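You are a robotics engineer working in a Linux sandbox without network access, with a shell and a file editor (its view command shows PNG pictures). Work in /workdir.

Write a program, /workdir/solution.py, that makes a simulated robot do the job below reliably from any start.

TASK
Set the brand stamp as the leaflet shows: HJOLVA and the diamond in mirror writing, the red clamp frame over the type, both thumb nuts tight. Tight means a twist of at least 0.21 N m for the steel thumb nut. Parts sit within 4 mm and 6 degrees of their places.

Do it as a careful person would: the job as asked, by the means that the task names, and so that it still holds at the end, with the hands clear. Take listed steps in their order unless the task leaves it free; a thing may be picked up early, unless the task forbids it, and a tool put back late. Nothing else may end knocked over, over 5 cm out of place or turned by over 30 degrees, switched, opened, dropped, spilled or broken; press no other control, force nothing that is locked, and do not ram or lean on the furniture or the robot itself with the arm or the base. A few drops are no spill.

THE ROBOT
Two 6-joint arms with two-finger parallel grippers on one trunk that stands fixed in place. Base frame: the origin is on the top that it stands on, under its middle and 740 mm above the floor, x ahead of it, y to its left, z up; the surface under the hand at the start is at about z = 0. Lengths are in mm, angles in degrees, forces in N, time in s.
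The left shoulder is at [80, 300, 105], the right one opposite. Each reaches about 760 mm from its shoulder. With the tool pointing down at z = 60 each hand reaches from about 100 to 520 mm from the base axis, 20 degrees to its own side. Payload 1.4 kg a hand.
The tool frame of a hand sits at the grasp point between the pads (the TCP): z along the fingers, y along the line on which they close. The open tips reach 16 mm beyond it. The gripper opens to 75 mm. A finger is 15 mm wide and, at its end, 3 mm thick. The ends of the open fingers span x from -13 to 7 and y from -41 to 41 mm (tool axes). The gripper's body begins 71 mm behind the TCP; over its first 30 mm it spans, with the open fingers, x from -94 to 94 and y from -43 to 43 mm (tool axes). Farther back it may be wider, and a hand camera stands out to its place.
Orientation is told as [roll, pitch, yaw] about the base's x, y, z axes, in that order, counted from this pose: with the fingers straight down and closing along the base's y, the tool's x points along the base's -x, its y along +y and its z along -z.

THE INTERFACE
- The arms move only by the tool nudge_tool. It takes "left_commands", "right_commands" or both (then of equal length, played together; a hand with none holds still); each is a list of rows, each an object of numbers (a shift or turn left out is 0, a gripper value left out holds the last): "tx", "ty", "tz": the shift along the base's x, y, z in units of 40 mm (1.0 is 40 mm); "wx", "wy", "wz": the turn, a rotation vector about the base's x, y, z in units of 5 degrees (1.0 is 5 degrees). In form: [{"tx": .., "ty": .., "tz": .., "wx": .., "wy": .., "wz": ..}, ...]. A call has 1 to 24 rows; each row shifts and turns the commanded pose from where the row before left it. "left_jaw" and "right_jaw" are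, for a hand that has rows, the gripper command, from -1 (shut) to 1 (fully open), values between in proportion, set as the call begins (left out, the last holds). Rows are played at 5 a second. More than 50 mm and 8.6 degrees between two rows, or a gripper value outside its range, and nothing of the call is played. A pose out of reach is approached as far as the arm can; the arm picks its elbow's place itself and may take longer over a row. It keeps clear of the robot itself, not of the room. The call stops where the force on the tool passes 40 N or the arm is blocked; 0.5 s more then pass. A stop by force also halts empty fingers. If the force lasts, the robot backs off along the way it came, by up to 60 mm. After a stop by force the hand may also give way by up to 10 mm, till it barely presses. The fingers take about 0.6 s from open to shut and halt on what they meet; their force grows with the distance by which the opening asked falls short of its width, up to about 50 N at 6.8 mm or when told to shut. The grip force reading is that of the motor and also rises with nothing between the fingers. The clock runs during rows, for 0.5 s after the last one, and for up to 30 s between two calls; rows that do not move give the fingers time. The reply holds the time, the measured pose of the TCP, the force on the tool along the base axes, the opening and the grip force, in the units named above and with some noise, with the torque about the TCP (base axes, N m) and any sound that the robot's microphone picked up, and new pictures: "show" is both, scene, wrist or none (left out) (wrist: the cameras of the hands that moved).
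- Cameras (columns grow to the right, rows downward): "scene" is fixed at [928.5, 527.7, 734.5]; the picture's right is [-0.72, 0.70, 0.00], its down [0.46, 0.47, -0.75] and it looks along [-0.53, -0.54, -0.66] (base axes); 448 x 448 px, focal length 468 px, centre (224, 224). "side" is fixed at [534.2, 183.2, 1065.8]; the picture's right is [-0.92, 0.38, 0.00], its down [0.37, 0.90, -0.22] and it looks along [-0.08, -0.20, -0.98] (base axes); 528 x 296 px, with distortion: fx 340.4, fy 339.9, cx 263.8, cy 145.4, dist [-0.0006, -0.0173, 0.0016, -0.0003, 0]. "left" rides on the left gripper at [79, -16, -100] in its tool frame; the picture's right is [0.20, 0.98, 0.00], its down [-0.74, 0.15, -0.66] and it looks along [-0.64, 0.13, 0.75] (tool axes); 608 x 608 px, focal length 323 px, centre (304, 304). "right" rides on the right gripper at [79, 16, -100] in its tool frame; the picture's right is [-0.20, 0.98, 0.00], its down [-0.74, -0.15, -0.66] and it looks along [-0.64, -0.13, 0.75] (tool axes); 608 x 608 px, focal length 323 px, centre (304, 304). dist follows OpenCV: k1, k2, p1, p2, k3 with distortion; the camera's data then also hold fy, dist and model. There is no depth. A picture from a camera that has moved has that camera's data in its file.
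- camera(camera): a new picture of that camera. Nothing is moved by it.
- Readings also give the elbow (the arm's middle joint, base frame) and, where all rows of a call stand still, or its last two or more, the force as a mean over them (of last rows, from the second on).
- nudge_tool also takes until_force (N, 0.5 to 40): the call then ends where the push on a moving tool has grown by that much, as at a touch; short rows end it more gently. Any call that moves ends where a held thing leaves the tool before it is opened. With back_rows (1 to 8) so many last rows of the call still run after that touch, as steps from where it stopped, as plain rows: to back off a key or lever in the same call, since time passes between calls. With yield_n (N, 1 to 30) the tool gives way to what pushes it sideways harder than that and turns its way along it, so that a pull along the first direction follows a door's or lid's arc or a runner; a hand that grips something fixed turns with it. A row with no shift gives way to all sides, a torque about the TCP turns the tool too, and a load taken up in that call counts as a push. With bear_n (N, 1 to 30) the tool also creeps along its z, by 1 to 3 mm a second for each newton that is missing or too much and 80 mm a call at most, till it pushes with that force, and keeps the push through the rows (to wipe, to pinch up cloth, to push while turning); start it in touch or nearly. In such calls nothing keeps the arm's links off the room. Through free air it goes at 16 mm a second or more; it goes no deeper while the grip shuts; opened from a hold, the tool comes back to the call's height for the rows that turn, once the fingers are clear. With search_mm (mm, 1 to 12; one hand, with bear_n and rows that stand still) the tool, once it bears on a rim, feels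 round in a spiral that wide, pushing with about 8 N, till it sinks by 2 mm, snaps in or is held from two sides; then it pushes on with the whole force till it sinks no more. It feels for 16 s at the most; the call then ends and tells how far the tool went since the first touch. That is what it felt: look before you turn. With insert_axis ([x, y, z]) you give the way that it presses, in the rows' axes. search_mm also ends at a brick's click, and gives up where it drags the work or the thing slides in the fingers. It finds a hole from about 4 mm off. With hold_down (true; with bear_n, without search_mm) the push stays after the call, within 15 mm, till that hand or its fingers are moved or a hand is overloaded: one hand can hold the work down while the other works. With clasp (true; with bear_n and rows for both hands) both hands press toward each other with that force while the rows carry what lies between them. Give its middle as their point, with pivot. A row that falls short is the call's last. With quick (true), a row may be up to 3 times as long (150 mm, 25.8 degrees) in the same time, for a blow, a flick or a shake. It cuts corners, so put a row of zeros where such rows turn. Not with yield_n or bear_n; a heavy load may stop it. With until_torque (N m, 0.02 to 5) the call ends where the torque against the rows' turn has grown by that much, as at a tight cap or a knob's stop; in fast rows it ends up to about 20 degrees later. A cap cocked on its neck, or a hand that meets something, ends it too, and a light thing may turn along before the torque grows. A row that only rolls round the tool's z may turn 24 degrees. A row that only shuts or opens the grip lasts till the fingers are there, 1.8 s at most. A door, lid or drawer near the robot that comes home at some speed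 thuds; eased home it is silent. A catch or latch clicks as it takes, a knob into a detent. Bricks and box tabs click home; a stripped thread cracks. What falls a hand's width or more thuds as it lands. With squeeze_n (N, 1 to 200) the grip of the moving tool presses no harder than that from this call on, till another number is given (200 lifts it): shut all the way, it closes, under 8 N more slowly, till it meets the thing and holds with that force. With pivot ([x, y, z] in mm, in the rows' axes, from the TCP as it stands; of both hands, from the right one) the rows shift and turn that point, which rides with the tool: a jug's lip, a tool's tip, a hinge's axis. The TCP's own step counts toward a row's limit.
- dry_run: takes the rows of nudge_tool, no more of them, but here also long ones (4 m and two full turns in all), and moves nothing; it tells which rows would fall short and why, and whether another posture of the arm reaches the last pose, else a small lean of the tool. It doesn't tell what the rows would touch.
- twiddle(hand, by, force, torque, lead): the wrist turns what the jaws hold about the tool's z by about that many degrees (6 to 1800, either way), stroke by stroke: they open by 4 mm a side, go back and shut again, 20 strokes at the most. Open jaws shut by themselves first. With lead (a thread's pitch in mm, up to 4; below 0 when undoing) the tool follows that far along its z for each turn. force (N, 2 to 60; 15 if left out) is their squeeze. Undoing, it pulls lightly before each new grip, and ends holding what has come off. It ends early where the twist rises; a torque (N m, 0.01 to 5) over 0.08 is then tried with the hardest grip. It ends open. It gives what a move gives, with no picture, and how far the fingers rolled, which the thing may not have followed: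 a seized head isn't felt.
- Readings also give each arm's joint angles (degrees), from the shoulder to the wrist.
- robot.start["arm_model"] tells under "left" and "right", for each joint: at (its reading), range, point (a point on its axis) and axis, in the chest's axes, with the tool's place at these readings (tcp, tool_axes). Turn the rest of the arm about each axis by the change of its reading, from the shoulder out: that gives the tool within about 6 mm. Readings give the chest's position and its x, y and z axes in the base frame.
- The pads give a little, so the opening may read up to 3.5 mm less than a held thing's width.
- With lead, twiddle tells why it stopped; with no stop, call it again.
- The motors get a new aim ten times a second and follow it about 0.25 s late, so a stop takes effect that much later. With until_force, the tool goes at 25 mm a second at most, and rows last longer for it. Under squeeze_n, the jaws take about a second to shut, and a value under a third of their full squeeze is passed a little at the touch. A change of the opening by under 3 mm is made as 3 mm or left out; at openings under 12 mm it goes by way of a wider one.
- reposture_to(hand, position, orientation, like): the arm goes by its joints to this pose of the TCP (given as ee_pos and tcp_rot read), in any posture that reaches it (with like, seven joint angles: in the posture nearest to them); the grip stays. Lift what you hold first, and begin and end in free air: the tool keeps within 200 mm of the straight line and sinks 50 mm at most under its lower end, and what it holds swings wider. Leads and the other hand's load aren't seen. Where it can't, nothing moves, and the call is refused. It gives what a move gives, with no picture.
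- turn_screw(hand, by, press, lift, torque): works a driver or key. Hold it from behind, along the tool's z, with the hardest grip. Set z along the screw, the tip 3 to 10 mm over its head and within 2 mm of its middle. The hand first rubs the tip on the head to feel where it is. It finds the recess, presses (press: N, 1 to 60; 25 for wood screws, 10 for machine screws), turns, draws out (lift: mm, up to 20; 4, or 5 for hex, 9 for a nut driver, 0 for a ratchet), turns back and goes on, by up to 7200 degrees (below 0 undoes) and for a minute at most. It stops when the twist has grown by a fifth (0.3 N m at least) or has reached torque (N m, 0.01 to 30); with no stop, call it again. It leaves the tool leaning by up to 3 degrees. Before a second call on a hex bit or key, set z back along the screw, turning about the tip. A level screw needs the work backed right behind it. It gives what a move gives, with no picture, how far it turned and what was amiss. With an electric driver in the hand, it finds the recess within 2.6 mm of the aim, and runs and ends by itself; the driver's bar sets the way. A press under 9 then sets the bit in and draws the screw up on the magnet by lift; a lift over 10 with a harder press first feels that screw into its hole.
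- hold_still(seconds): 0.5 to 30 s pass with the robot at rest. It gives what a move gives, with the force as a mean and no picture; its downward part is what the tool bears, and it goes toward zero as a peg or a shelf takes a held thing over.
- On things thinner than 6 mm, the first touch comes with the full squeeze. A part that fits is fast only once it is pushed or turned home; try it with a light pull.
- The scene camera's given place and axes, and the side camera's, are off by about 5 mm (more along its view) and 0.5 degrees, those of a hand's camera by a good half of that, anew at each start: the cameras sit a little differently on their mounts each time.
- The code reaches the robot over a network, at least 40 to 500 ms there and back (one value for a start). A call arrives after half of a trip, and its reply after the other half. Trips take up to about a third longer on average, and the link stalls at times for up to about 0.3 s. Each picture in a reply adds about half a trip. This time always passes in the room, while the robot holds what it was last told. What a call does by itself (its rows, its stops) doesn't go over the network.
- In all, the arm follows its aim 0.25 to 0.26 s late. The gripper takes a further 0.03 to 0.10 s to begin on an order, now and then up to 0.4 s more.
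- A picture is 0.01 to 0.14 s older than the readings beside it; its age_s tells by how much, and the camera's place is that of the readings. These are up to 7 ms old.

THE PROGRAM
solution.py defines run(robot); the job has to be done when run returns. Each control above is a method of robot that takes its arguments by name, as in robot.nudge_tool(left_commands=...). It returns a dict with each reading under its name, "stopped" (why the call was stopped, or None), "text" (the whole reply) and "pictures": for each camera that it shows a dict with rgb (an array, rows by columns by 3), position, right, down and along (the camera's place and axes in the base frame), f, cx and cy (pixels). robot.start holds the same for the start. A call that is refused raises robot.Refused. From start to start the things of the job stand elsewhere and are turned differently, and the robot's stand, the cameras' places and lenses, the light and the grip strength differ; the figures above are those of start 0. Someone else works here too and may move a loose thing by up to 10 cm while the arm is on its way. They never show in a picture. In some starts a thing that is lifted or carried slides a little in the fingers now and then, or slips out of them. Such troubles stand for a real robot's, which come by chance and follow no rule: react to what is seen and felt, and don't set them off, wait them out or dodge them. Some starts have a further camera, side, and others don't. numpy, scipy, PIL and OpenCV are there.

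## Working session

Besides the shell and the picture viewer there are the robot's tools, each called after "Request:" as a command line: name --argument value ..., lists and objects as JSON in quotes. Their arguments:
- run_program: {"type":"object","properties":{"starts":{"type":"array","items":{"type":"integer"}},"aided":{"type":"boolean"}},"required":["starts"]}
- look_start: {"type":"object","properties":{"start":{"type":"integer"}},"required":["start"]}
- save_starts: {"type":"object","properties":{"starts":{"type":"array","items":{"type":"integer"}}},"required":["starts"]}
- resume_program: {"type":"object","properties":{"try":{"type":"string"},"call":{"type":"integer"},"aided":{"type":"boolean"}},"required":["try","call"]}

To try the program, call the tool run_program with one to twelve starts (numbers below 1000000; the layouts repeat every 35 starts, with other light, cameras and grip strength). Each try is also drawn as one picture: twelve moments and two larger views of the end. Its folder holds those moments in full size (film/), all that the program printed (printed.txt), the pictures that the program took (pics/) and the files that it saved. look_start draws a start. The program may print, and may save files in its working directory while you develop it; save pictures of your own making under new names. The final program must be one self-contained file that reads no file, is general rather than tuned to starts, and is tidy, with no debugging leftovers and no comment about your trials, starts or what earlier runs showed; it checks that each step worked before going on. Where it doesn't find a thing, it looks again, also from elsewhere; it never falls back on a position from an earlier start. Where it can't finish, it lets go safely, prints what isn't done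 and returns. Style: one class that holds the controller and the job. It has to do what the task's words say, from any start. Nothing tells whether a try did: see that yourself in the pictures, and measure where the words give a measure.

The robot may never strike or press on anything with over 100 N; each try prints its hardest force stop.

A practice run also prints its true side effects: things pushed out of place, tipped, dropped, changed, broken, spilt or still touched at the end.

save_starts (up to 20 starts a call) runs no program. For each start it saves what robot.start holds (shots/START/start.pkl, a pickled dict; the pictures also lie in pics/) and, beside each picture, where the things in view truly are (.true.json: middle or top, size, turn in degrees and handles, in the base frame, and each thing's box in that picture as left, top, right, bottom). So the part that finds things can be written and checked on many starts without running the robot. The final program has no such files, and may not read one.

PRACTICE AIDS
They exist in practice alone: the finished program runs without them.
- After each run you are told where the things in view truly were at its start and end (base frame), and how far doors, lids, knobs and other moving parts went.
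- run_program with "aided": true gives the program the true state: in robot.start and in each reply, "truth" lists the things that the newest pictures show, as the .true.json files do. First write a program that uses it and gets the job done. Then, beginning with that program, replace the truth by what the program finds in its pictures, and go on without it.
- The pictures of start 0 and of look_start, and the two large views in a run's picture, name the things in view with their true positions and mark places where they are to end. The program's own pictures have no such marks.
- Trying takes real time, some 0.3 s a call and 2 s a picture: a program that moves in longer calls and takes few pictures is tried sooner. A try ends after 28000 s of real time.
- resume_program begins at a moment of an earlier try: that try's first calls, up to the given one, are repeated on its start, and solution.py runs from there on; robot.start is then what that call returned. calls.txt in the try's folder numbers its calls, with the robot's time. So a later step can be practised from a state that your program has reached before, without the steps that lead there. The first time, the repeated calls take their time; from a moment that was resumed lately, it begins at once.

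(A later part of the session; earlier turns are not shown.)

```bash
cd /workdir; cat src/f_job.py
```

```text
# ---------------------------------------------------------------- the job
LOOSE = ["chase", *WIDTH, "frame", *NUTS]
RELEASE = {"frame": 68, **dict.fromkeys(NUTS, 37)}       # the opening that lets a fitted part go
TWIST = .34                                              # N m that a nut has to bear, with a margin over the task's
DRAG_STEP = 20
Sighting = namedtuple("Sighting", "side joints pose weight spot quality")


class Typesetter:
    """Drives both arms, keeps a map of the parts and sets the stamp. A step that fails raises RuntimeError."""

    def __init__(self, robot):
        self.robot, self.reply = robot, robot.start
        self.calibration = {side: CALIBRATION.copy() for side in SIDE}
        self.aim, self.goal, self.trail, self.first = {}, {}, {}, {}
        self.parking, self.working = {}, None
        self.held, self.in_hand = None, None      # the part in the working hand, and its pose in the tool's frame
        self.spots, self.guesses = [], []         # every place (x, y, yaw) where a part has been seen standing
        self.spot = {}                            # for each part on the table, which of these it stands at
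        self.seated = {}                          # for each part in the stamp, its pose on the chase
        self.astray = {}                          # for each part that neither stands nor sits right, its pose
        self.last_at, self.glimpsed = {}, {}      # where parts that are off the map were last, and where they seemed to be
        self.confirmed = None                     # the part that a look from a good viewpoint has just found in its place
        self.hand_checked = False                 # whether the newest picture has shown how the held part sits
        self.regrip = False                       # whether the held part has to be stood on the table and taken anew
        self.in_doubt = False                     # whether the parts in the stamp have to be looked over
        self.misses = dict.fromkeys(LOOSE, 0)     # how often fitting each part has failed
        self.lane = []                            # boxes round the room that has to stay free for the next move
        self.relays, self.stud = dict.fromkeys(LOOSE, 0), {}
        self.sightings, self.covariance = [], np.diag(np.tile(CALIBRATION_SD, 2) ** 2)
        self.leaflet, self.surveyed, self.snapshots, self.view = None, False, [], None
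        self.tight, self.upturned = set(), set()
        self.target, self.failures = None, []     # the arm and tool pose last aimed for, and those that went wrong

    # ------------------------------------------------------------ moving an arm
    def reading(self, side):
        rotation = Rotation.from_euler("xyz", self.reply[side + "_tcp_rot"], degrees=True).as_matrix()
        return inverse(side, pose_of(rotation @ DOWN[:3, :3], self.reply[side + "_ee_pos"]))

    def joints(self, side):
        q = self.reading(side)
        return q + BEND * own_weight(side, q) - PLAY * np.tanh((self.aim.get(side, q) - q) / .3)

    def tool(self, side):
        return true_tool(side, self.joints(side), self.calibration[side])

    def mount(self, side):
        return true_mount(side, self.calibration[side])

    def joints_for(self, side, tool):
        return inverse(side, inv(foot_error(side, self.calibration[side])) @ tool) - self.calibration[side][:6]

    def opening(self, side):
        return self.reply[side + "_width"]

    def restate_aim(self, side):
        """Gives the motors their aim outright, as rows only shift it and their small errors add up."""
        tool = forward(side, self.aim[side])
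        angles = Rotation.from_matrix(tool[:3, :3] @ DOWN[:3, :3].T).as_euler("xyz", degrees=True)
        with suppress(self.robot.Refused):
            self.reply = self.robot.reposture_to(hand=side, position=tool[:3, 3].tolist(), orientation=angles.tolist(),
                                                 like=list(self.reply[side + "_joint angles"]))

    def take_over(self, side):
        """Makes the pose where the arm stands its aim."""
        q = self.reading(side)
        self.goal[side], self.trail[side] = self.joints(side), np.zeros(6)
        self.aim[side] = np.clip(q - DROOP * own_weight(side, q), LOW + 1, HIGH - 1)
        self.restate_aim(side)

    def play(self, side, aims, opening=None, show="none", **options):
        """Sends the motors through a list of joint aims."""
        aims = np.vstack([self.aim[side], aims])
        tools = forward(side, aims)
        steps = untwist(inv(tools[:-1]) @ tools[1:])
        counts = np.maximum(norm(steps[:, :3]) / 45, norm(steps[:, 3:]) / 8.2).astype(int) + 1
        aims = np.vstack([aims[0]] + [np.linspace(a, b, n + 1)[1:] for a, b, n in zip(aims, aims[1:], counts)])
        rows = rows_through(forward(side, aims))
        if opening is not None:
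            options[side + "_jaw"] = float(np.clip(opening / 37.5 - 1, -1, 1))
        for i in range(0, len(rows), 24):
            options[side + "_commands"] = rows[i:i + 24]
            self.reply = self.robot.nudge_tool(show=show if i + 24 >= len(rows) else "none", **options)
            self.aim[side] = aims[min(i + 24, len(rows))]
            if reason := self.reply["stopped"]:
                self.take_over(side)
                raise RuntimeError(f"the {side} arm was stopped: {reason}")

    def wait(self, side, rows=1, **options):
        self.play(side, [self.aim[side]] * rows, **options)

    def aim_for(self, side, q, trail, force=(0, 0, 0)):
        """The aim that brings the joints to q against gravity and friction, and pushes with a force."""
        weight = own_weight(side, q)
        load = 1.7 * (self.held is not None and self.held not in NUTS)
        return (q - (BEND + DROOP) * weight + trail * (FRICTION + PLAY + FRICTION_BY_LOAD * np.abs(weight))
                + aim_for_force(side, q, np.add(force, [0, 0, load])))

    def glide(self, side, path, force=(0, 0, 0), **options):
        if leeway(path).min() < -2:
            raise RuntimeError(f"the {side} arm does not reach that far")
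        trails = []
        for step in np.diff(np.vstack([self.goal[side], path]), axis=0):
            self.trail[side] = np.clip(self.trail[side] + step / .15, -1, 1)
            trails.append(self.trail[side])
        aims = self.aim_for(side, path, np.array(trails), force)
        self.goal[side] = path[-1]
        self.play(side, np.vstack([aims, aims[-1]]), **options)

    def line(self, side, tool, step=7., **options):
        start = true_tool(side, self.goal[side], self.calibration[side])
        way = untwist(inv(start) @ tool)
        count = int(max(norm(way[:3]), 3 * norm(way[3:])) / step) + 1
        self.glide(side, self.joints_for(side, between(start, tool, count)), **options)

    def push(self, side, force):
        self.glide(side, self.goal[side][None], force=force)

    def swing(self, side, waypoints, **options):
        path = [self.goal[side][None]]
        for q in waypoints:
            start = path[-1][-1]
            tools = forward(side, np.linspace(start, q, 21))
            steps = untwist(inv(tools[:-1]) @ tools[1:]) * 20
            t = np.linspace(0, 1, int(max(norm(steps[:, :3]).max() / 30, norm(steps[:, 3:]).max() / 6)) + 3)[1:, None]
            path.append(start + (t - .3 * np.sin(2 * np.pi * t) / (2 * np.pi)) * (q - start))
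        self.glide(side, np.vstack(path[1:]), **options)
        if np.abs(self.joints(side) - self.goal[side]).max() > 6:
            self.take_over(side)
            raise RuntimeError(f"the {side} arm did not arrive")

    def settle(self, side, tolerance=.8, tries=7):
        """Creeps against the joints' friction until the tool is where it should be."""
        for _ in range(tries):
            wanted, tool = true_tool(side, self.goal[side], self.calibration[side]), self.tool(side)
            miss = (tool - wanted)[:3, 3] * [1, 1, .5]
            if norm(miss) < tolerance and norm(untwist(tool @ inv(wanted))[3:]) < tolerance:
                return
            error = self.goal[side] - self.joints(side)
            way, off = np.sign(error), np.abs(error) > [.08, .2, .2, .15, .2, .3]
            expected = self.aim_for(side, self.goal[side], way)
            further = way * np.maximum(way * self.aim[side] + np.clip(.7 * np.abs(error), .12, 3), way * expected - .4)
            aim = np.where(way == np.sign(self.aim[side] - self.reading(side)), further, expected - .15 * way)
            self.trail[side] = np.where(off, way, self.trail[side])
            self.play(side, [np.where(off, aim, self.aim[side])] * 3)

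    def wiggle(self, side, sideways, down, axes=np.eye(2, 3)):
        """Pushes down and, in turn, toward all sides."""
        aim = self.aim_for(side, self.goal[side], self.trail[side] * [0, 1, 1, 0, 0, 0], [0, 0, -down])
        circle = sideways * np.array(arc(0, 0, 1, 1, 0, 720, 22)) @ axes
        self.play(side, [aim + aim_for_force(side, self.goal[side], force) for force in circle] + [aim])

    # ------------------------------------------------------------ finding a way
    def sag(self):
        """How far the held part's free end may hang lower than its pose says."""
        return 70 * (self.held == "frame" and by_its_end(inv(self.in_hand)))

    def balls(self, side, opening):
        balls = [hand_balls(side, opening)]
        if self.held and side == self.working:
            part = part_balls(self.held)
            droop = np.abs(part[:, :1] - inv(self.in_hand)[0, 3]) / (2 * FRAME_END) * [0, 0, 1, 0]
            balls += [placed(self.in_hand, part - sag * droop) for sag in {0, self.sag()}]
        return np.vstack(balls)

    def raised(self, side, tool, height):
        """A tool pose that much higher: straight above it, or drawn back as far as the arm needs to reach it."""
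        back = unit([60, 300 * SIDE[side]] - tool[:2, 3]) * height
        ways = shift(*np.outer(back, [0, .3, .6, .9, 1.2]), height) @ tool
        return ways[np.minimum(leeway(self.joints_for(side, ways)), 2).argmax()]

    def other_arm(self, side):
        other = next(s for s in SIDE if s != side)
        balls = arm_balls(other, self.parking.get(other, self.goal[other]), self.calibration[other], hand_balls(other, 14))
        return np.vstack([balls, *[(60, 300 * SIDE[other], z, 55) for z in (20, 90)]])

    def room(self, side, without=()):
        boxes = [box for name in [*self.spot, *self.seated, *self.astray] if name not in without
                 for box in solids(name, self.pose(name), 0 if name == "chase" or name in self.seated else 3)]
        return Room(boxes, self.leaflet, self.other_arm(side), 0 if self.surveyed else 45)

    def travel(self, side, goal, opening=None):
        if leeway(goal) < -2:
            raise RuntimeError(f"the {side} arm does not reach that far")
        if self.working not in (None, side):
            self.park()
        self.working = side
        hand = self.balls(side, max(opening or 0, self.opening(side)))
        waypoints = route(side, self.goal[side], goal, self.calibration[side], hand, self.room(side))
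        if waypoints is None:
            raise RuntimeError(f"there is no clear way for the {side} arm")
        self.swing(side, waypoints, opening=opening)
        self.restate_aim(side)

    def approach(self, side, tool, height=HOVER, opening=None):
        """Takes the hand to a pose above a tool pose, and makes sure that the robot lets it go down from there."""
        self.target = side, tool
        self.travel(side, self.joints_for(side, self.raised(side, above(tool, height), self.sag())), opening)
        aims = [self.aim[side], self.aim_for(side, self.joints_for(side, tool), 0)]
        if "body" in self.robot.dry_run(**{side + "_commands": rows_through(forward(side, aims))})["text"]:
            raise RuntimeError(f"the {side} hand would come too close to the robot")

    def park(self):
        if self.working:
            self.travel(self.working, self.parking[self.working], 14)
        self.working = None

    def strain(self, side, tools):
        """How awkward it is for an arm to come down to each tool pose; infinite out of reach."""
        q = self.joints_for(side, np.stack([tools, above(tools)]))
        room = leeway(q).min(0)
        return np.where(room > 3, 20 / np.maximum(room, 1) + (np.nan_to_num(q[0, ..., 4]) / 35) ** 2, np.inf)

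    def effort(self, side, tools, opening, room):
        """The strain, with a cost for tight room on top."""
        cost, opening = self.strain(side, tools), np.broadcast_to(opening, len(tools))
        for arm, failed in self.failures:
            apart = untwist(inv(failed) @ tools)
            cost += 5 * (arm == side) * ((norm(apart[:, :3]) < 30) & (norm(apart[:, 3:]) < 26))
        for width in np.unique(opening):
            i = np.nonzero(np.isfinite(cost) & (opening == width))[0]
            for height in (0, 20, HOVER):
                q, hand = self.joints_for(side, above(tools[i], height)), hand_balls(side, width)
                gap = np.minimum(clearance(arm_balls(side, q, self.calibration[side], hand), room), own_clearance(side, q, hand))
                cost[i] += np.where(gap > 0, np.maximum(8 - gap, 0) / 6, np.inf)
                i = i[gap > 0]
        return cost

    # ------------------------------------------------------------ the map
    def pose(self, name):
        if name in self.seated:
            return self.pose("chase") @ self.seated[name]
        return self.astray[name] if name in self.astray else planar(*self.spots[self.spot[name]])

    def forget(self, name):
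        """Takes a part off the map. The chase, which others rest on, keeps a place that has yet to be confirmed."""
        pose = self.pose(name)
        self.last_at[name] = pose[:2, 3]
        for places in (self.spot, self.seated, self.astray, self.glimpsed):
            places.pop(name, None)
        if name == "chase":
            self.enter(name, pose)

    def enter(self, name, pose):
        """Gives a part a new place on the table, where no other part can stand."""
        for other in list(self.spot):
            if other not in BARS and name not in BARS and norm((self.pose(other) - pose)[:2, 3]) < 17:
                self.forget(other)
        self.astray.pop(name, None)
        self.spot[name] = len(self.spots)
        self.spots.append(np.array([pose[0, 3], pose[1, 3], yaw_of(pose)]))
        self.guesses.append(self.spots[-1])

    def misfits(self, sightings, state):
        calibration, spots = dict(zip(SIDE, state[:34].reshape(2, -1))), state[34:].reshape(-1, 3)
        sides, q, seen, weights, spot, _ = (np.array(column) for column in zip(*sightings))
        for side in set(sides):
            i = sides == side
            seen[i] = true_tool(side, q[i], calibration[side]) @ true_mount(side, calibration[side]) @ seen[i]
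        return (weights @ untwist(inv(seen) @ planar(*spots[spot].T))[..., None])[..., 0]

    def linearise(self, sightings, state):
        misfits = self.misfits(sightings, state)
< truncated lines 264-1091 >
...*-drift, STUD_TOP - THREAD_START - depth) @ tool, 1.5)
            self.say("  land ", untwist(self.held_on(side, chase)))  #dbg
            strayed = (self.tool(side) - tool)[:2, 3]
            self.push(side, [0, 0, -2])
            self.say("  touch", untwist(self.held_on(side, chase)))  #dbg
            return np.clip(drift + .7 * strayed, -3, 3)

        self.line(side, chase @ shift(z=15) @ goal @ inv(self.in_hand))
        drift = lower((0, 8.5 * SIDE[side]), 3, np.zeros(2))
        miss = STUD_TOP - self.held_on(side, chase)[2, 3]
        if abs(miss) > 6:
            raise RuntimeError(f"the {name} has missed its stud")
        ray, up = unit(self.in_hand[:3, 3] - self.mount(side)[:3, 3]), self.tool(side)[2, :3]
        doubt = ray * (ray @ up) + .25 * up                   # a picture tells least along its line of sight
        self.in_hand = shift(*doubt * miss / (doubt @ up)) @ self.in_hand
        self.line(side, shift(z=6) @ self.tool(side), 3)
        for aside in [(0, 0), (0, 0), *arc(0, 0, 1.8, 1.8, 0, 270, 4), *arc(0, 0, 3.4, 3.4, 45, 345, 6)]:
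            drift = lower(aside, 5, drift)
            for sideways in (1.4, 2.3, None):
                x, y, z = (self.held_on(side, chase) - goal)[:3, 3]
                if z < 2 and np.hypot(x, y) < 4.5:
                    return self.leave_on_thread(side, name, chase)
                if sideways:
                    self.wiggle(side, sideways, 2.5)
                    self.say("  wiggled", untwist(self.held_on(side, chase)))  #dbg
        raise RuntimeError(f"the {name} does not go onto its stud")

    def leave_on_thread(self, side, name, chase):
        """Lets go of a nut if the start of the thread bears it. The wrong way up, it slides down over the thread."""
        self.push(side, [0, 0, -6])
        self.wait(side, 2)
        self.say("  borne", untwist(self.held_on(side, chase)))  #dbg
        if self.held_on(side, chase)[2, 3] < THREAD_START - 4:
            self.upturned.add(name)
            self.line(side, shift(z=25) @ self.tool(side), 3)
            raise RuntimeError(f"the {name} is the wrong way up")
        self.seated[name] = shift(self.stud[name], 0, THREAD_START)
        self.let_go(side, RELEASE[name])

    def sits_right(self, name, pose):
        """Whether a part of the stamp, at the pose that the newest picture shows, is in its place."""
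        place = self.chase_near(self.seated[name][:3, 3]) @ self.seated[name]
        miss = untwist(inv(place) @ pose)
        ray = unit(SHAPE[name].middle - app(inv(place), self.camera()[:3, 3]))
        self.say("  seat", name, miss, "ray %.1f" % (miss[:3] @ ray))  #dbg
        miss[:3] -= ray * np.clip(miss[2] / ray[2], -1.5, 5)
        right = np.all(np.abs(miss) < [9 if name in WIDTH else 3.5, 3.5, 2.5, 5, 5, 5])
        if right and name in WIDTH:
            self.seated[name][0, 3] += miss[0] * self.seated[name][0, 0]
        return right

    def misplaced(self, names):
        """Those of some parts of the stamp that are not seen to sit right, each with its pose if it is seen at all."""
        self.look(self.working)
        doubts, used = dict.fromkeys(names), [(self.working, self.view.joints)]
        while True:
            for name in list(doubts):
                if fit := self.follow(name):
                    doubts[name] = self.camera() @ fit.pose
                    if self.sits_right(name, doubts[name]):
                        del doubts[name]
            if not doubts or len(used) > 2 + len(names) // 3:
                return doubts
            points = np.vstack([app(self.pose(name), SHAPE[name].middle + SHAPE[name].half * CUBE) for name in list(doubts)[:3]])
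            self.look_at(points, np.ones(len(points)), used)

    def check_seats(self, names):
        """Makes sure that parts sit right. Where one does not, those that came after it have to come out again, too."""
        doubts = self.misplaced(names)
        self.in_doubt = False
        if not doubts:
            return
        first = min(doubts, key=LOOSE.index)
        for name in [name for name in LOOSE[LOOSE.index(first):] if name in self.seated]:
            pose = doubts.get(name, self.pose(name))
            self.forget(name)
            if pose is not None:
                self.astray[name] = pose
        raise RuntimeError(f"the {first} does not sit right")

    def caught_by_stud(self, name):
        """Whether a nut has fallen onto a free stud. The thread holds it there, so it counts as put on."""
        pose = inv(self.pose("chase")) @ self.pose(name)
        stud = STUD * np.sign(pose[0, 3])
        if pose[2, 2] < .98 or norm(pose[:2, 3] - [stud, 0]) > 8 or any(self.stud[nut] == stud for nut in NUTS if nut in self.seated):
            return False
        self.forget(name)
        self.seated[name], self.stud = shift(stud, 0, THREAD_START), {nut: stud if nut == name else -stud for nut in NUTS}
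        return True

    def put_right(self, name):
        """One move toward having all other parts on the map and standing on the table. Returns whether they are."""
        self.search(LOOSE)
        for other in [other for other in reversed(LOOSE) if other in self.astray]:
            if other in NUTS and "frame" in self.seated and self.caught_by_stud(other):
                return False
            if other != name and self.grip_options(other):
                self.fetch(other)
                return False
        return True

    def bring(self, name):
        """One move of a part toward its place in the stamp. Returns whether it is there."""
        if name in self.seated:
            return True
        if self.held != name and not (self.put_right(name) and (name not in WIDTH or self.draw_part(name))):
            return False
        goal = self.fetch(name, tipping_effort if name in self.upturned else self.fitting_effort)
        if goal is None:
            return False
        if name in self.upturned:
            self.upturned.remove(name)
            self.in_hand, self.regrip = self.in_hand @ goal, True
            return False
        side, self.lane = self.working, []
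        self.say("FIT", name)  #dbg
        try:
            (self.fit_type if name in WIDTH else self.fit_nut if name in NUTS else self.fit_frame)(side, name, goal)
        except RuntimeError:
            self.misses[name] += 1
            self.regrip = self.misses[name] % 2 == 0 or not self.hand_checked
            self.in_doubt |= self.misses[name] % 2 == 0
            raise
        self.in_doubt = True
        self.check_seats(list(self.seated) if name == "frame" else [name])
        return True

    def set_up_to(self, name):
        """One move toward having a part, and all that go before it, in the stamp. Returns whether they are."""
        if self.in_doubt and self.seated and not self.held and not set(self.seated) & set(NUTS):
            self.inspect("chase")
            self.check_seats(list(self.seated))
        first = next(other for other in LOOSE[1:] if other not in self.seated or other == name)
        return self.bring(first) and first == name and (name not in NUTS or self.tighten(name))

    # ------------------------------------------------------------ turning the nuts
    def choose_stroke(self, name):
        """The arm, its lean and the angles between which it can turn a nut farthest."""
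        angles, options = np.arange(0, 720, 8), []
        for side in SIDE:
            for lean in LEANS[2:]:
                tools = [self.pose("chase") @ shift(self.stud[name], 0, z + 2) @ grip_pose(name, angles, lean) for z in (NUT_HOME, THREAD_START)]
                cost = sum(self.effort(side, t, RELEASE[name], self.room(side, [name])) for t in tools)
                cost[1:][~(np.abs(np.diff(self.joints_for(side, tools[0]), axis=0)).max(1) < 25)] = np.inf
                for count in range(4, 24):
                    sums = np.lib.stride_tricks.sliding_window_view(cost, count).mean(1)
                    i = sums.argmin()
                    options.append((sums[i] + (lean / 14) ** 2 + 300 / count, side, lean, angles[i + count - 1], angles[i]))
        cost, *choice = min(options)
        if np.isinf(cost):
            raise LookupError(f"the {name} cannot be turned from here")
        self.say("STROKE", name, "%.1f" % cost, choice)  #dbg
        return choice

    def grip_nut(self, side, name, squeeze):
        self.wait(side, 4, opening=0, squeeze_n=squeeze)
        if abs(self.opening(side) - 27.3) > 2.5:
            raise RuntimeError(f"the fingers did not get hold of the {name}")

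    def twist_on(self, side, point):
        """The torque with which an upright axis through a point resists a clockwise turn of the hand."""
        lever = (self.tool(side)[:3, 3] - point) / 1000
        return self.reply[side + "_ft_torque"][2] + np.cross(lever, self.reply[side + "_ft_force"])[2]

    def pull_tight(self, side, name, joints_at, angle):
        """Turns a nut on in steps so small that the twist cannot overshoot. Returns whether it has come tight."""
        self.glide(side, joints_at(angle - np.arange(2, 9, 2)))
        self.wait(side, 3)
        axis, turned, twist_now = self.pose(name)[:3, 3], 8, 0
        friction = self.twist_on(side, axis)
        self.grip_nut(side, name, 200)
        while turned < 60 and (turned < 25 or twist_now > .08):
            turned += max((TWIST - twist_now) / STIFFNESS[5], .6)
            self.glide(side, joints_at([angle - turned] * 2), force=[0, 0, -1])
            twist_now = self.twist_on(side, axis) - friction
            self.say("  twist %.1f %.2f (%.2f)" % (turned, twist_now, friction))  #dbg
            if twist_now > TWIST:
                return True
        return False

    def tighten(self, name):
        """Runs a nut down stroke by stroke, with a light grip, and then pulls it tight."""
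        side, lean, start, end = self.choose_stroke(name)
        angles, stud = np.linspace(start, end, int((start - end) / 7.9) + 1), self.stud[name]
        self.approach(side, self.pose(name) @ grip_pose(name, start, lean), 35, RELEASE[name])
        self.look(side)
        chase, resists = self.chase_near([stud, 0, NUT_HOME]), False

        def tool_at(angle):
            return chase @ shift(stud, 0, self.seated[name][2, 3] + 2) @ grip_pose(name, np.asarray(angle), lean)

        def joints_at(angle):
            return self.joints_for(side, tool_at(angle))

        self.line(side, above(tool_at(start), 14))
        self.settle(side, 1.2, 3)
        self.line(side, tool_at(start), 4)
        for count in range(int(3600 / (start - end)) + 4):
            if count % 4 == 3:
                self.restate_aim(side)
            self.settle(side, 1.5, 3)
            if resists:
                if self.pull_tight(side, name, joints_at, start):
                    break
                resists = False
            else:
                self.grip_nut(side, name, 25)
                try:
                    self.glide(side, joints_at(angles[1:]), force=[0, 0, -2 if count < 2 else -1], until_torque=.16)
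                    resists = self.twist_on(side, self.pose(name)[:3, 3]) > .2
                except RuntimeError as stop:
                    self.say("  STOP", stop)  #dbg
                    resists = True
                self.say("  stroke", count, self.reply[side + "_ft_torque"], untwist(inv(tool_at(end)) @ self.tool(side)))  #dbg
            reached = norm(joints_at(angles) - self.goal[side]).argmin()
            self.seated[name][2, 3] = max(self.seated[name][2, 3] - PITCH * (start - angles[reached]) / 360, NUT_HOME)
            self.wait(side, 1, opening=RELEASE[name])
            self.glide(side, joints_at(angles[reached::-1]))
        else:
            raise RuntimeError(f"the {name} does not come tight")
        self.let_go(side, RELEASE[name])
        run_down = self.seated[name][2, 3] < NUT_HOME + .8
        self.seated[name][2, 3] = NUT_HOME
        if self.misplaced([name]) and not run_down:
            raise RuntimeError(f"the {name} has jammed above the frame")
        self.tight.add(name)
        return True

    # ------------------------------------------------------------ the whole job
    def recover(self):
        """After a step has failed: frees the hand and lifts it, with its part if it still holds one."""
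        side = self.working
        if side is None:
            return
        self.wait(side, 2)
        if self.held and self.opening(side) < 15:
            self.last_at[self.held], self.held, self.in_doubt = self.tool(side)[:2, 3], None, True
        if not self.held and self.tool(side)[2, 3] < 70:
            self.wait(side, 3, opening=min(self.opening(side) + 10, 75))
        self.rise(side)

    def persist(self, step, name=None):
        """Repeats a step until it reports success, by other ways where one has failed."""
        failed = False
        for _ in range(30):
            self.target = None
            self.checkpoint(name)  #dbg
            try:
                if failed:
                    self.recover()
                if step(name):
                    return
                failed = False
            except (RuntimeError, self.robot.Refused) as trouble:
                print(f"Trying again: {trouble}.")
                self.say("TROUBLE", trouble)  #dbg
                self.failures += [self.target] if self.target else []
                failed = True
        raise LookupError(f"the {name or 'last step'} has failed too often")

    def clear_hands(self, _):
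        self.recover()
        if self.held:
            self.put_down()
        self.park()
        return True

    def assemble(self):
        for side in SIDE:
            self.first[side] = self.joints(side), np.array(self.reply[side + "_ee_pos"])
            self.take_over(side)
        self.persist(self.survey, "survey")
        self.persist(self.draw_chase, "chase")
        for name in WIDTH:
            self.persist(self.set_up_to, name)
        for name in NUTS:
            self.persist(self.draw_part, name)
        self.persist(self.set_up_to, "frame")
        self.search(NUTS)
        along = [(inv(self.pose("chase")) @ self.pose(name))[0, 3] for name in NUTS]
        self.stud = dict(zip(NUTS, (-STUD, STUD) if along[0] < along[1] else (STUD, -STUD)))
        for name in NUTS:
            self.persist(self.set_up_to, name)

    def set_stamp(self):
        for work in (self.assemble, lambda: self.persist(self.clear_hands)):
            try:
                work()
            except (LookupError, RuntimeError, self.robot.Refused) as trouble:
                print(f"Giving up: {trouble}.")
        self.audit()  #dbg
        left = [f"the {name} is not set" for name in LOOSE[1:] if name not in self.seated]
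        left += [f"the {name} is not tight" for name in NUTS if name in self.seated and name not in self.tight]
        print(f"Not done: {', '.join(left)}." if left else "The stamp is set.")


def run(robot):
    Typesetter(robot).set_stamp()
```

```bash
cd /workdir; sed -n 262,560p src/f_job.py
```

```text
    def linearise(self, sightings, state):
        misfits = self.misfits(sightings, state)
        slopes = np.zeros(misfits.shape + state.shape)
        starts = [np.array([17 * (s.side == "right") for s in sightings]), np.array([34 + 3 * s.spot for s in sightings])]
        for start, size in zip(starts, (17, 3)):
            for k in range(size):
                step = np.zeros_like(state)
                step[start + k] = .01
                slopes[np.arange(len(start)), :, start + k] = (self.misfits(sightings, state + step) - misfits) / .01
        return misfits, slopes

    def state(self):
        return np.concatenate([*self.calibration.values(), *self.spots])

    def solve(self):
        """Adjusts both arms' calibration and all places to all sightings."""
        state, expected = self.state(), np.concatenate([CALIBRATION, CALIBRATION, *self.guesses])
        prior = 1 / np.r_[CALIBRATION_SD, CALIBRATION_SD, [40, 40, 15] * len(self.spots)] ** 2
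        for _ in range(3):
            misfits, slopes = self.linearise(self.sightings, state)
            trust = np.minimum(1, 3 / norm(misfits))[:, None]
            slopes, misfits = (slopes * trust[..., None] ** .5).reshape(-1, len(state)), (misfits * trust ** .5).ravel()
            info, pull = slopes.T @ slopes + np.diag(prior), slopes.T @ misfits + prior * (state - expected)
            for k, (side, (q, position)) in enumerate(self.first.items()):
                own = slice(17 * k, 17 * k + 17)
                miss = np.array([true_tool(side, q, c)[:3, 3] - position for c in state[own] + .01 * np.eye(18, 17, -1)])
                slope = (miss[1:] - miss[0]) / .01
                info[own, own] += slope @ slope.T
                pull[own] += slope @ miss[0]
            self.covariance = np.linalg.inv(info)
            state = state - self.covariance @ pull
        self.calibration, self.spots = dict(zip(SIDE, state[:34].reshape(2, -1))), list(state[34:].reshape(-1, 3))

    def sighting(self, name, fit):
        return Sighting(self.view.side, self.view.joints, fit.pose, fit_weight(fit, SHAPE[name]), self.spot.get(name), fit.quality)

    def surprise(self, name, fit):
        """How badly a fit agrees with the place where the part was: about 6 if it is still there."""
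        if name not in self.spot:
            return np.inf
        misfit, slope = (a[0] for a in self.linearise([self.sighting(name, fit)], self.state()))
        covariance = np.diag(np.tile([9., 9, 4], len(self.spots) + 12)[2:])
        covariance[:len(self.covariance), :len(self.covariance)] = self.covariance
        return misfit @ np.linalg.solve(slope @ covariance @ slope.T + np.eye(6), misfit)

    def qualities(self, name):
        """How good each sighting of a part at its place on the map has been."""
        return [sighting.quality for sighting in self.sightings if sighting.spot == self.spot.get(name)]

    def best_quality(self, name):
        return max(self.qualities(name), default=0)

    def note(self, name, fit):
        """Enters a part that was seen on the table. Returns False if the fit is too poor to overrule the map."""
        surprise, pose = self.surprise(name, fit), self.camera() @ fit.pose
        self.say("  saw", name, "q %.2f n %d s %.0f" % (fit.quality, fit.count, surprise), untwist(pose) if surprise > 70 else "")  #dbg
        if surprise > 70:
            moved = norm((pose - self.pose(name))[:2, 3]) if name in self.spot else np.inf
            distant = norm(app(fit.pose, SHAPE[name].middle)) > 280 and fit.quality < self.best_quality(name) + .05
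            if self.best_quality(name) and moved < (25 if distant else 10 if name == "chase" and self.seated else 0):
                return True
            whole = name not in BARS or agreement(self.view, SHAPE[name], fit.pose, self.scene(name))[0] > .4
            if fit.quality * whole < min(self.best_quality(name), .91 if name == "chase" else .87):
                return False
            if self.surveyed and name == "frame" and (pose[2, 3] > 6 or pose[2, 2] < .995):
                self.spot.pop(name, None)
                self.astray[name] = pose
                return True
            self.enter(name, pose)
        self.sightings.append(self.sighting(name, fit))
        return True

    # ------------------------------------------------------------ looking
    def camera(self):
        return true_tool(self.view.side, self.view.joints, self.calibration[self.view.side]) @ self.mount(self.view.side)

    def scene(self, name):
        """The parts that may hide this one in the newest picture, or lie behind it."""
        back = inv(self.camera())
        names = [*self.seated, *self.astray, "chase"] if "chase" in self.spot else []
        names += [other for other in WIDTH if other in self.spot and name in NUTS]
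        held = [(SHAPE[self.held], inv(self.mount(self.view.side)) @ self.in_hand)] if self.held not in (None, name) else []
        return [(SHAPE[other], back @ self.pose(other)) for other in names if other != name] + held

    def measure(self, name, poses, spread, reaches=(8, 5, 3, 2.5), known=False):
        """The best fit of a part from some poses in the room, if the newest picture bears it out."""
        others = self.scene(name)
        fit = best_fit(self.view, SHAPE[name], [inv(self.camera()) @ pose for pose in poses], spread, others, reaches)
        if fit is None:
            return None
        quality, count, colour = (.77, 17, .45) if name in WIDTH else (.8, 17, .85) if name in NUTS else (.75, 40, .7)
        if (known or name not in NUTS) and fit.quality > .85 and fit.count > 2 * count:
            colour /= 2
        if known and name in BARS:
            quality, count = (.65 - .2 * (name == self.held), 0) if fit.count > 85 else (quality, 20)
        elif name == self.held:
            count = 12
        sharp = fit.quality > quality + .1 * (fit.count < 32) and fit.count >= count
        if sharp and agreement(self.view, SHAPE[name], fit.pose, others)[1] > colour:
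            return fit
        self.say("  no", name, "q %.2f n %d" % (fit.quality, fit.count), np.array(agreement(self.view, SHAPE[name], fit.pose, others))) if fit.quality > .6 else None  #dbg
        return None

    def snap(self, side):
        self.wait(side, show="wrist")
        rgb, camera = self.reply["pictures"][side]["rgb"], self.tool(side) @ self.mount(side)
        free = beside_hand(self.mount(side), self.opening(side)) & beside_balls(camera, self.other_arm(side))
        if not self.surveyed:
            self.snapshots.append((side, self.joints(side), rgb, free))
        if self.leaflet is not None:
            free = free & beside_leaflet(camera, self.leaflet)
        self.view = View(side, self.joints(side), balanced(rgb, camera, free), free)
        self.keep()  #dbg

    def same_way_round(self, name, pose):
        turned = name in EITHER_WAY_ROUND and name in self.spot and self.pose(name)[:2, 0] @ pose[:2, 0] < 0
        return pose @ turn(2, 180 * turned)

    def look(self, side, expected=None):
        """Takes a wrist picture and enters all that it shows. Returns the names of the parts that were seen."""
        self.snap(side)
        self.say("look", side)  #dbg
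        if self.held:
            self.check_hand(side)
        camera, fits = self.camera(), {}
        wanted = [name for name in LOOSE if name not in self.seated and name != self.held]
        for name, pose in find_types(self.view, camera):
            if name in wanted and not fits.get(name) and not self.on_chase(pose):
                poses = self.same_way_round(name, pose) @ turn(2, [0, 15, -15, 30, -30] if name == "O" else [0])
                fits[name] = self.measure(name, poses, [15, 15, 15, 4, 4, 6])
                self.glimpsed[name] = pose[:2, 3]
        for name in BARS:
            if name in wanted:
                fits[name] = self.bar_in_view(name)
        seen = [name for name, fit in fits.items() if fit and self.note(name, fit)]
        seen += [name for name, fit in self.nuts_in_view([nut for nut in NUTS if nut in wanted]) if self.note(name, fit)]
        if expected in self.spot and expected not in seen and (fit := self.follow(expected)) and self.note(expected, fit):
            seen.append(expected)
        if seen:
            self.solve()
        lost = [name for name in wanted if self.surveyed and name not in self.spot and name not in seen and name != "chase"]
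        return seen + [name for name in lost if self.find_astray(name)]

    def find_astray(self, name):
        """Whether the newest picture shows a part that has toppled or has come to lie on top of others."""
        camera = self.camera()
        fit = self.follow(name) if name in self.astray and (name not in NUTS or self.astray[name][2, 2] < .5) else None
        if name in WIDTH and merit(fit) < .88:
            fit = self.toppled_type(name, fit)
        elif name == "frame" and not fit:
            found = [find_bar(self.view, camera, name, level) for level in (12, 26, 40)]
            poses = [pose @ shift(x) for x in (0, 14, -14) for pose, share in found if share > .4]
            fit = self.measure(name, poses, [12, 12, 12, 10, 8, 4], (14, 8, 5, 3, 2.5))
        elif name in NUTS and not fit:
            fit = self.perched_nut(name) or self.nut_on_rim(name)
        if fit:
            self.astray[name] = camera @ fit.pose
            self.say("  astray", name, untwist(self.astray[name]), "tilt %.0f q %.2f n %d" % (np.degrees(np.arccos(self.astray[name][2, 2])), fit.quality, fit.count))  #dbg
        return bool(fit)

    def is_other_nut(self, name, pose):
        ray = unit(pose[:3, 3] - self.camera()[:3, 3])
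        others = [nut for nut in NUTS if nut not in (name, self.held) and not self.is_lost(nut)]
        return any(norm(np.cross(ray, (self.pose(nut) - pose)[:3, 3])) < 18 for nut in others)

    def perched_nut(self, name):
        """A fit of a nut that rests on the chase or on a part in it."""
        poses = [pose for level in (RIM, NUT_HOME, STUD_TOP - 2, FLOOR + GLYPH_TOP) for pose in find_nuts(self.view, self.camera(), level)
                 if -4 < min(self.gap(name, pose, other) for other in ["chase", *self.seated]) < 2.5 and not self.is_other_nut(name, pose)]
        return self.measure(name, poses, [8, 8, .1, 10, 10, 1], known=True)

    def nut_on_rim(self, name):
        """A fit of a nut that stands on its rim. If its top is not known, the face toward the nearer arm is taken for it."""
        for poses in find_nut_rims(self.view, self.camera()):
            if not self.on_chase(poses[0]) and not self.is_other_nut(name, poses[0]):
                fit = self.measure(name, poses, [2, 7, 7, 12, 2, 1])
                if fit and fit.quality > .88 and fit.count >= 30:
                    pose = self.camera() @ fit.pose
                    bottom, top = remoteness(app(pose, [(0, 0, 0), (0, 0, 12)]))
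                    right = self.astray[name][:3, 2] @ pose[:3, 2] > 0 if name in self.astray else top < bottom
                    return fit if right else fit._replace(pose=fit.pose @ OVER)
        return None

    def toppled_type(self, name, fit):
        """A fit of a type, lying anyhow, to brass that the map does not explain; or the given fit, if none is better."""
        camera = self.camera()
        parts = [(SHAPE[other], inv(camera) @ self.pose(other)) for other in self.spot] + self.scene(name)
        starts = [pose for level in (FLOOR, RIM) for kind, pose in find_types(self.view, camera, level)
                  if kind == name and self.on_chase(shift(*pose[:2, 3]))]
        for pixel, patch in brass_blobs(self.view, parts):
            spot = on_plane(camera, pixel[None], WAIST)[0]
            if norm(spot - camera[:3, 3]) < 450 and abs(spot[1]) < 600:
                poses, cover = outline_poses(camera, name, pixel, patch, FLOOR * self.on_chase(shift(*spot)))
                self.say("  blob", spot, "%.2f" % cover)  #dbg
                if cover > .65:
                    self.glimpsed[name] = spot[:2]
                if cover > .75 and norm(spot - camera[:3, 3]) < 330:
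                    starts += [*poses]
        fits = [self.measure(name, [pose], [7, 7, 7, 8, 8, 8]) for pose in starts]
        best = max((found for found in fits if found and found.count >= 28 and found.creases > .33), key=merit, default=None)
        return best if merit(best) > max(merit(fit) + .05, .81) else fit

    def follow(self, name):
        """A part's fit near the pose where it is thought to be."""
        poses = shift([0, 4, -4, 0, 0], [0, 0, 0, 4, -4]) @ self.pose(name)
        return self.measure(name, poses, [6, 6, 6, 2, 2, 1] if name in NUTS else [6, 6, 6, 3, 3, 4], known=True)

    def share_in_view(self, name):
        return agreement(self.view, SHAPE[name], inv(self.camera()) @ self.pose(name), self.scene(name))[0]

    def on_chase(self, pose):
        return "chase" in self.spot and box_distance(app(inv(self.pose("chase")), pose[:3, 3]), SHAPE["chase"].half) < 5

    def bar_in_view(self, name):
        """The chase's or the frame's fit. A view of a part of it says little about where it lies along its length."""
        filled = name == "chase" and bool(self.seated)
        pose, share = find_bar(self.view, self.camera(), name, filled=filled)
        poses = [*self.same_way_round(name, pose) @ turn(2, [0, 180][:1 + filled])] if share > .4 else []
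        shifted = [pose @ shift(x) for x in (0, 14, -14) for pose in poses]
        if name in self.spot:
            slides = (0, 14, -14) if self.share_in_view(name) > .45 else (0,)
            shifted = [self.pose(name) @ shift(x) for x in slides] + shifted
        return self.measure(name, shifted, [12, 12, 12, 3, 3, 3])

    def nuts_in_view(self, names):
        """The nuts look alike, so each one that is seen is taken for the one that it fits best."""
        poses = [pose for pose in find_nuts(self.view, self.camera()) if not self.on_chase(pose)] if names else []
        fits = [fit for pose in poses if (fit := self.measure(NUTS[0], [pose], [8, 8, 5, 2, 2, 1]))]
        pairs, taken = [], {}
        for k, fit in enumerate(fits):
            for name in names:
                moved = 20 if self.is_lost(name) else norm((self.camera() @ fit.pose - self.pose(name))[:2, 3])
                if moved < 130:
                    pairs.append((min(self.surprise(name, fit), 70 + moved), k, name))
        for _, k, name in sorted(pairs):
            if name not in taken and k not in taken.values():
                taken[name] = k
        return [(name, fits[k]) for name, k in taken.items()]

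    def check_hand(self, side):
        """Measures how the held part sits in the fingers. It slides downward, if at all, and a picture tells its distance poorly."""
        if self.opening(side) < 15:
            raise RuntimeError(f"the {self.held} has left the fingers")
        if self.sag():
            return
        tool, mount = self.tool(side), self.mount(side)
        if self.held == "frame":
            self.in_hand = frame_in_hand(self.view, mount, self.in_hand)
        pose = tool @ self.in_hand
        slides = [shift(z=z) @ pose for z in (0, -5, -10)] + [tool @ shift(x) @ self.in_hand for x in (5, -5)]
        fit = self.measure(self.held, [pose], [1.5] * 6, (4, 3, 2.5), known=True)
        slid = self.measure(self.held, slides, [4, 4, 4, 2, 2, 2] if self.held in NUTS else [6, 6, 6, 3, 5, 3], known=True)
        if slid and slid.quality > max(.86, fit.quality + .04 if fit else 0):
            fit = slid
        self.hand_checked = bool(fit)
        if fit:
            seen, middle = mount @ fit.pose, SHAPE[self.held].middle
            ray, up = unit(app(seen, middle) - mount[:3, 3]), tool[2, :3]
            doubt = np.outer(ray, ray) * (70 / norm(SHAPE[self.held].half)) ** 2
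            error = doubt @ np.linalg.solve(doubt + 25 * np.outer(up, up) + 2.25 * np.eye(3), app(seen, middle) - app(self.in_hand, middle))
            self.say("  in hand", untwist(inv(self.in_hand) @ shift(*-error) @ seen), "q %.2f n %d" % (fit.quality, fit.count), "ray %.1f" % (error @ ray))  #dbg
            self.in_hand = shift(*-error) @ seen

    def look_at(self, points, weights, used, expected=None):
        """Looks from the viewpoint that shows most of some weighted points. Returns the parts that were seen."""
        choices = []
        for side in [self.working] if self.held else SIDE:
            q = viewpoints(side)
            cameras = true_tool(side, q, self.calibration[side]) @ self.mount(side)
            gain = sight(cameras, points, well_inside(beside_hand(self.mount(side), 14))) @ weights
            gain *= (1 - np.abs(q - self.goal[side]).max(1) / 700) * (1 if side == self.working else .8)
            for other, before in used:
                gain *= np.minimum(1, norm(q - before) / 50) if other == side else 1
            best = np.argsort(-gain)[:300]
            gap = clearance(arm_balls(side, q[best], self.calibration[side], self.balls(side, 14)), self.room(side))
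            choices += [(gain[i], side, q[i]) for i in best[gap > 22][:1]]
        _, side, q = max(choices, key=lambda choice: choice[0])
        used.append((side, q))
        self.travel(side, q, None if self.held else 14)
        return self.look(side, expected)

    def is_lost(self, name):
        if name == "chase":
            return not self.best_quality(name)
        return name not in (*self.spot, *self.seated, *self.astray, self.held)

    def search(self, names, views=30):
        """Looks over the table, first of all where they were last, until these parts are on the map."""
        points = grid(np.arange(20, 860, 28), np.arange(-520, 600, 28), [20])
        weights = np.exp(-(norm(points[:, :2] - [330, 50]) / 480) ** 2)
        weights *= (leaflet_distance(self.leaflet, points) > 15) & (norm(points[:, :2] - POLE) > POLE_FOOT[0])
        for name in filter(self.is_lost, set(names) & set(self.last_at)):
            weights *= 1 + 200 * np.exp(-(norm(points[:, :2] - self.last_at[name]) / 110) ** 4)
        used = []
        while missing := [name for name in names if self.is_lost(name)]:
            if len(used) == views:
                raise LookupError(f"the {' and the '.join(missing)} cannot be found")
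            hints = [norm(points[:, :2] - self.glimpsed.pop(name)) < 30 for name in missing if name in self.glimpsed]
            self.look_at(points, weights + .1 * weights.sum() * sum(hints), used)
```

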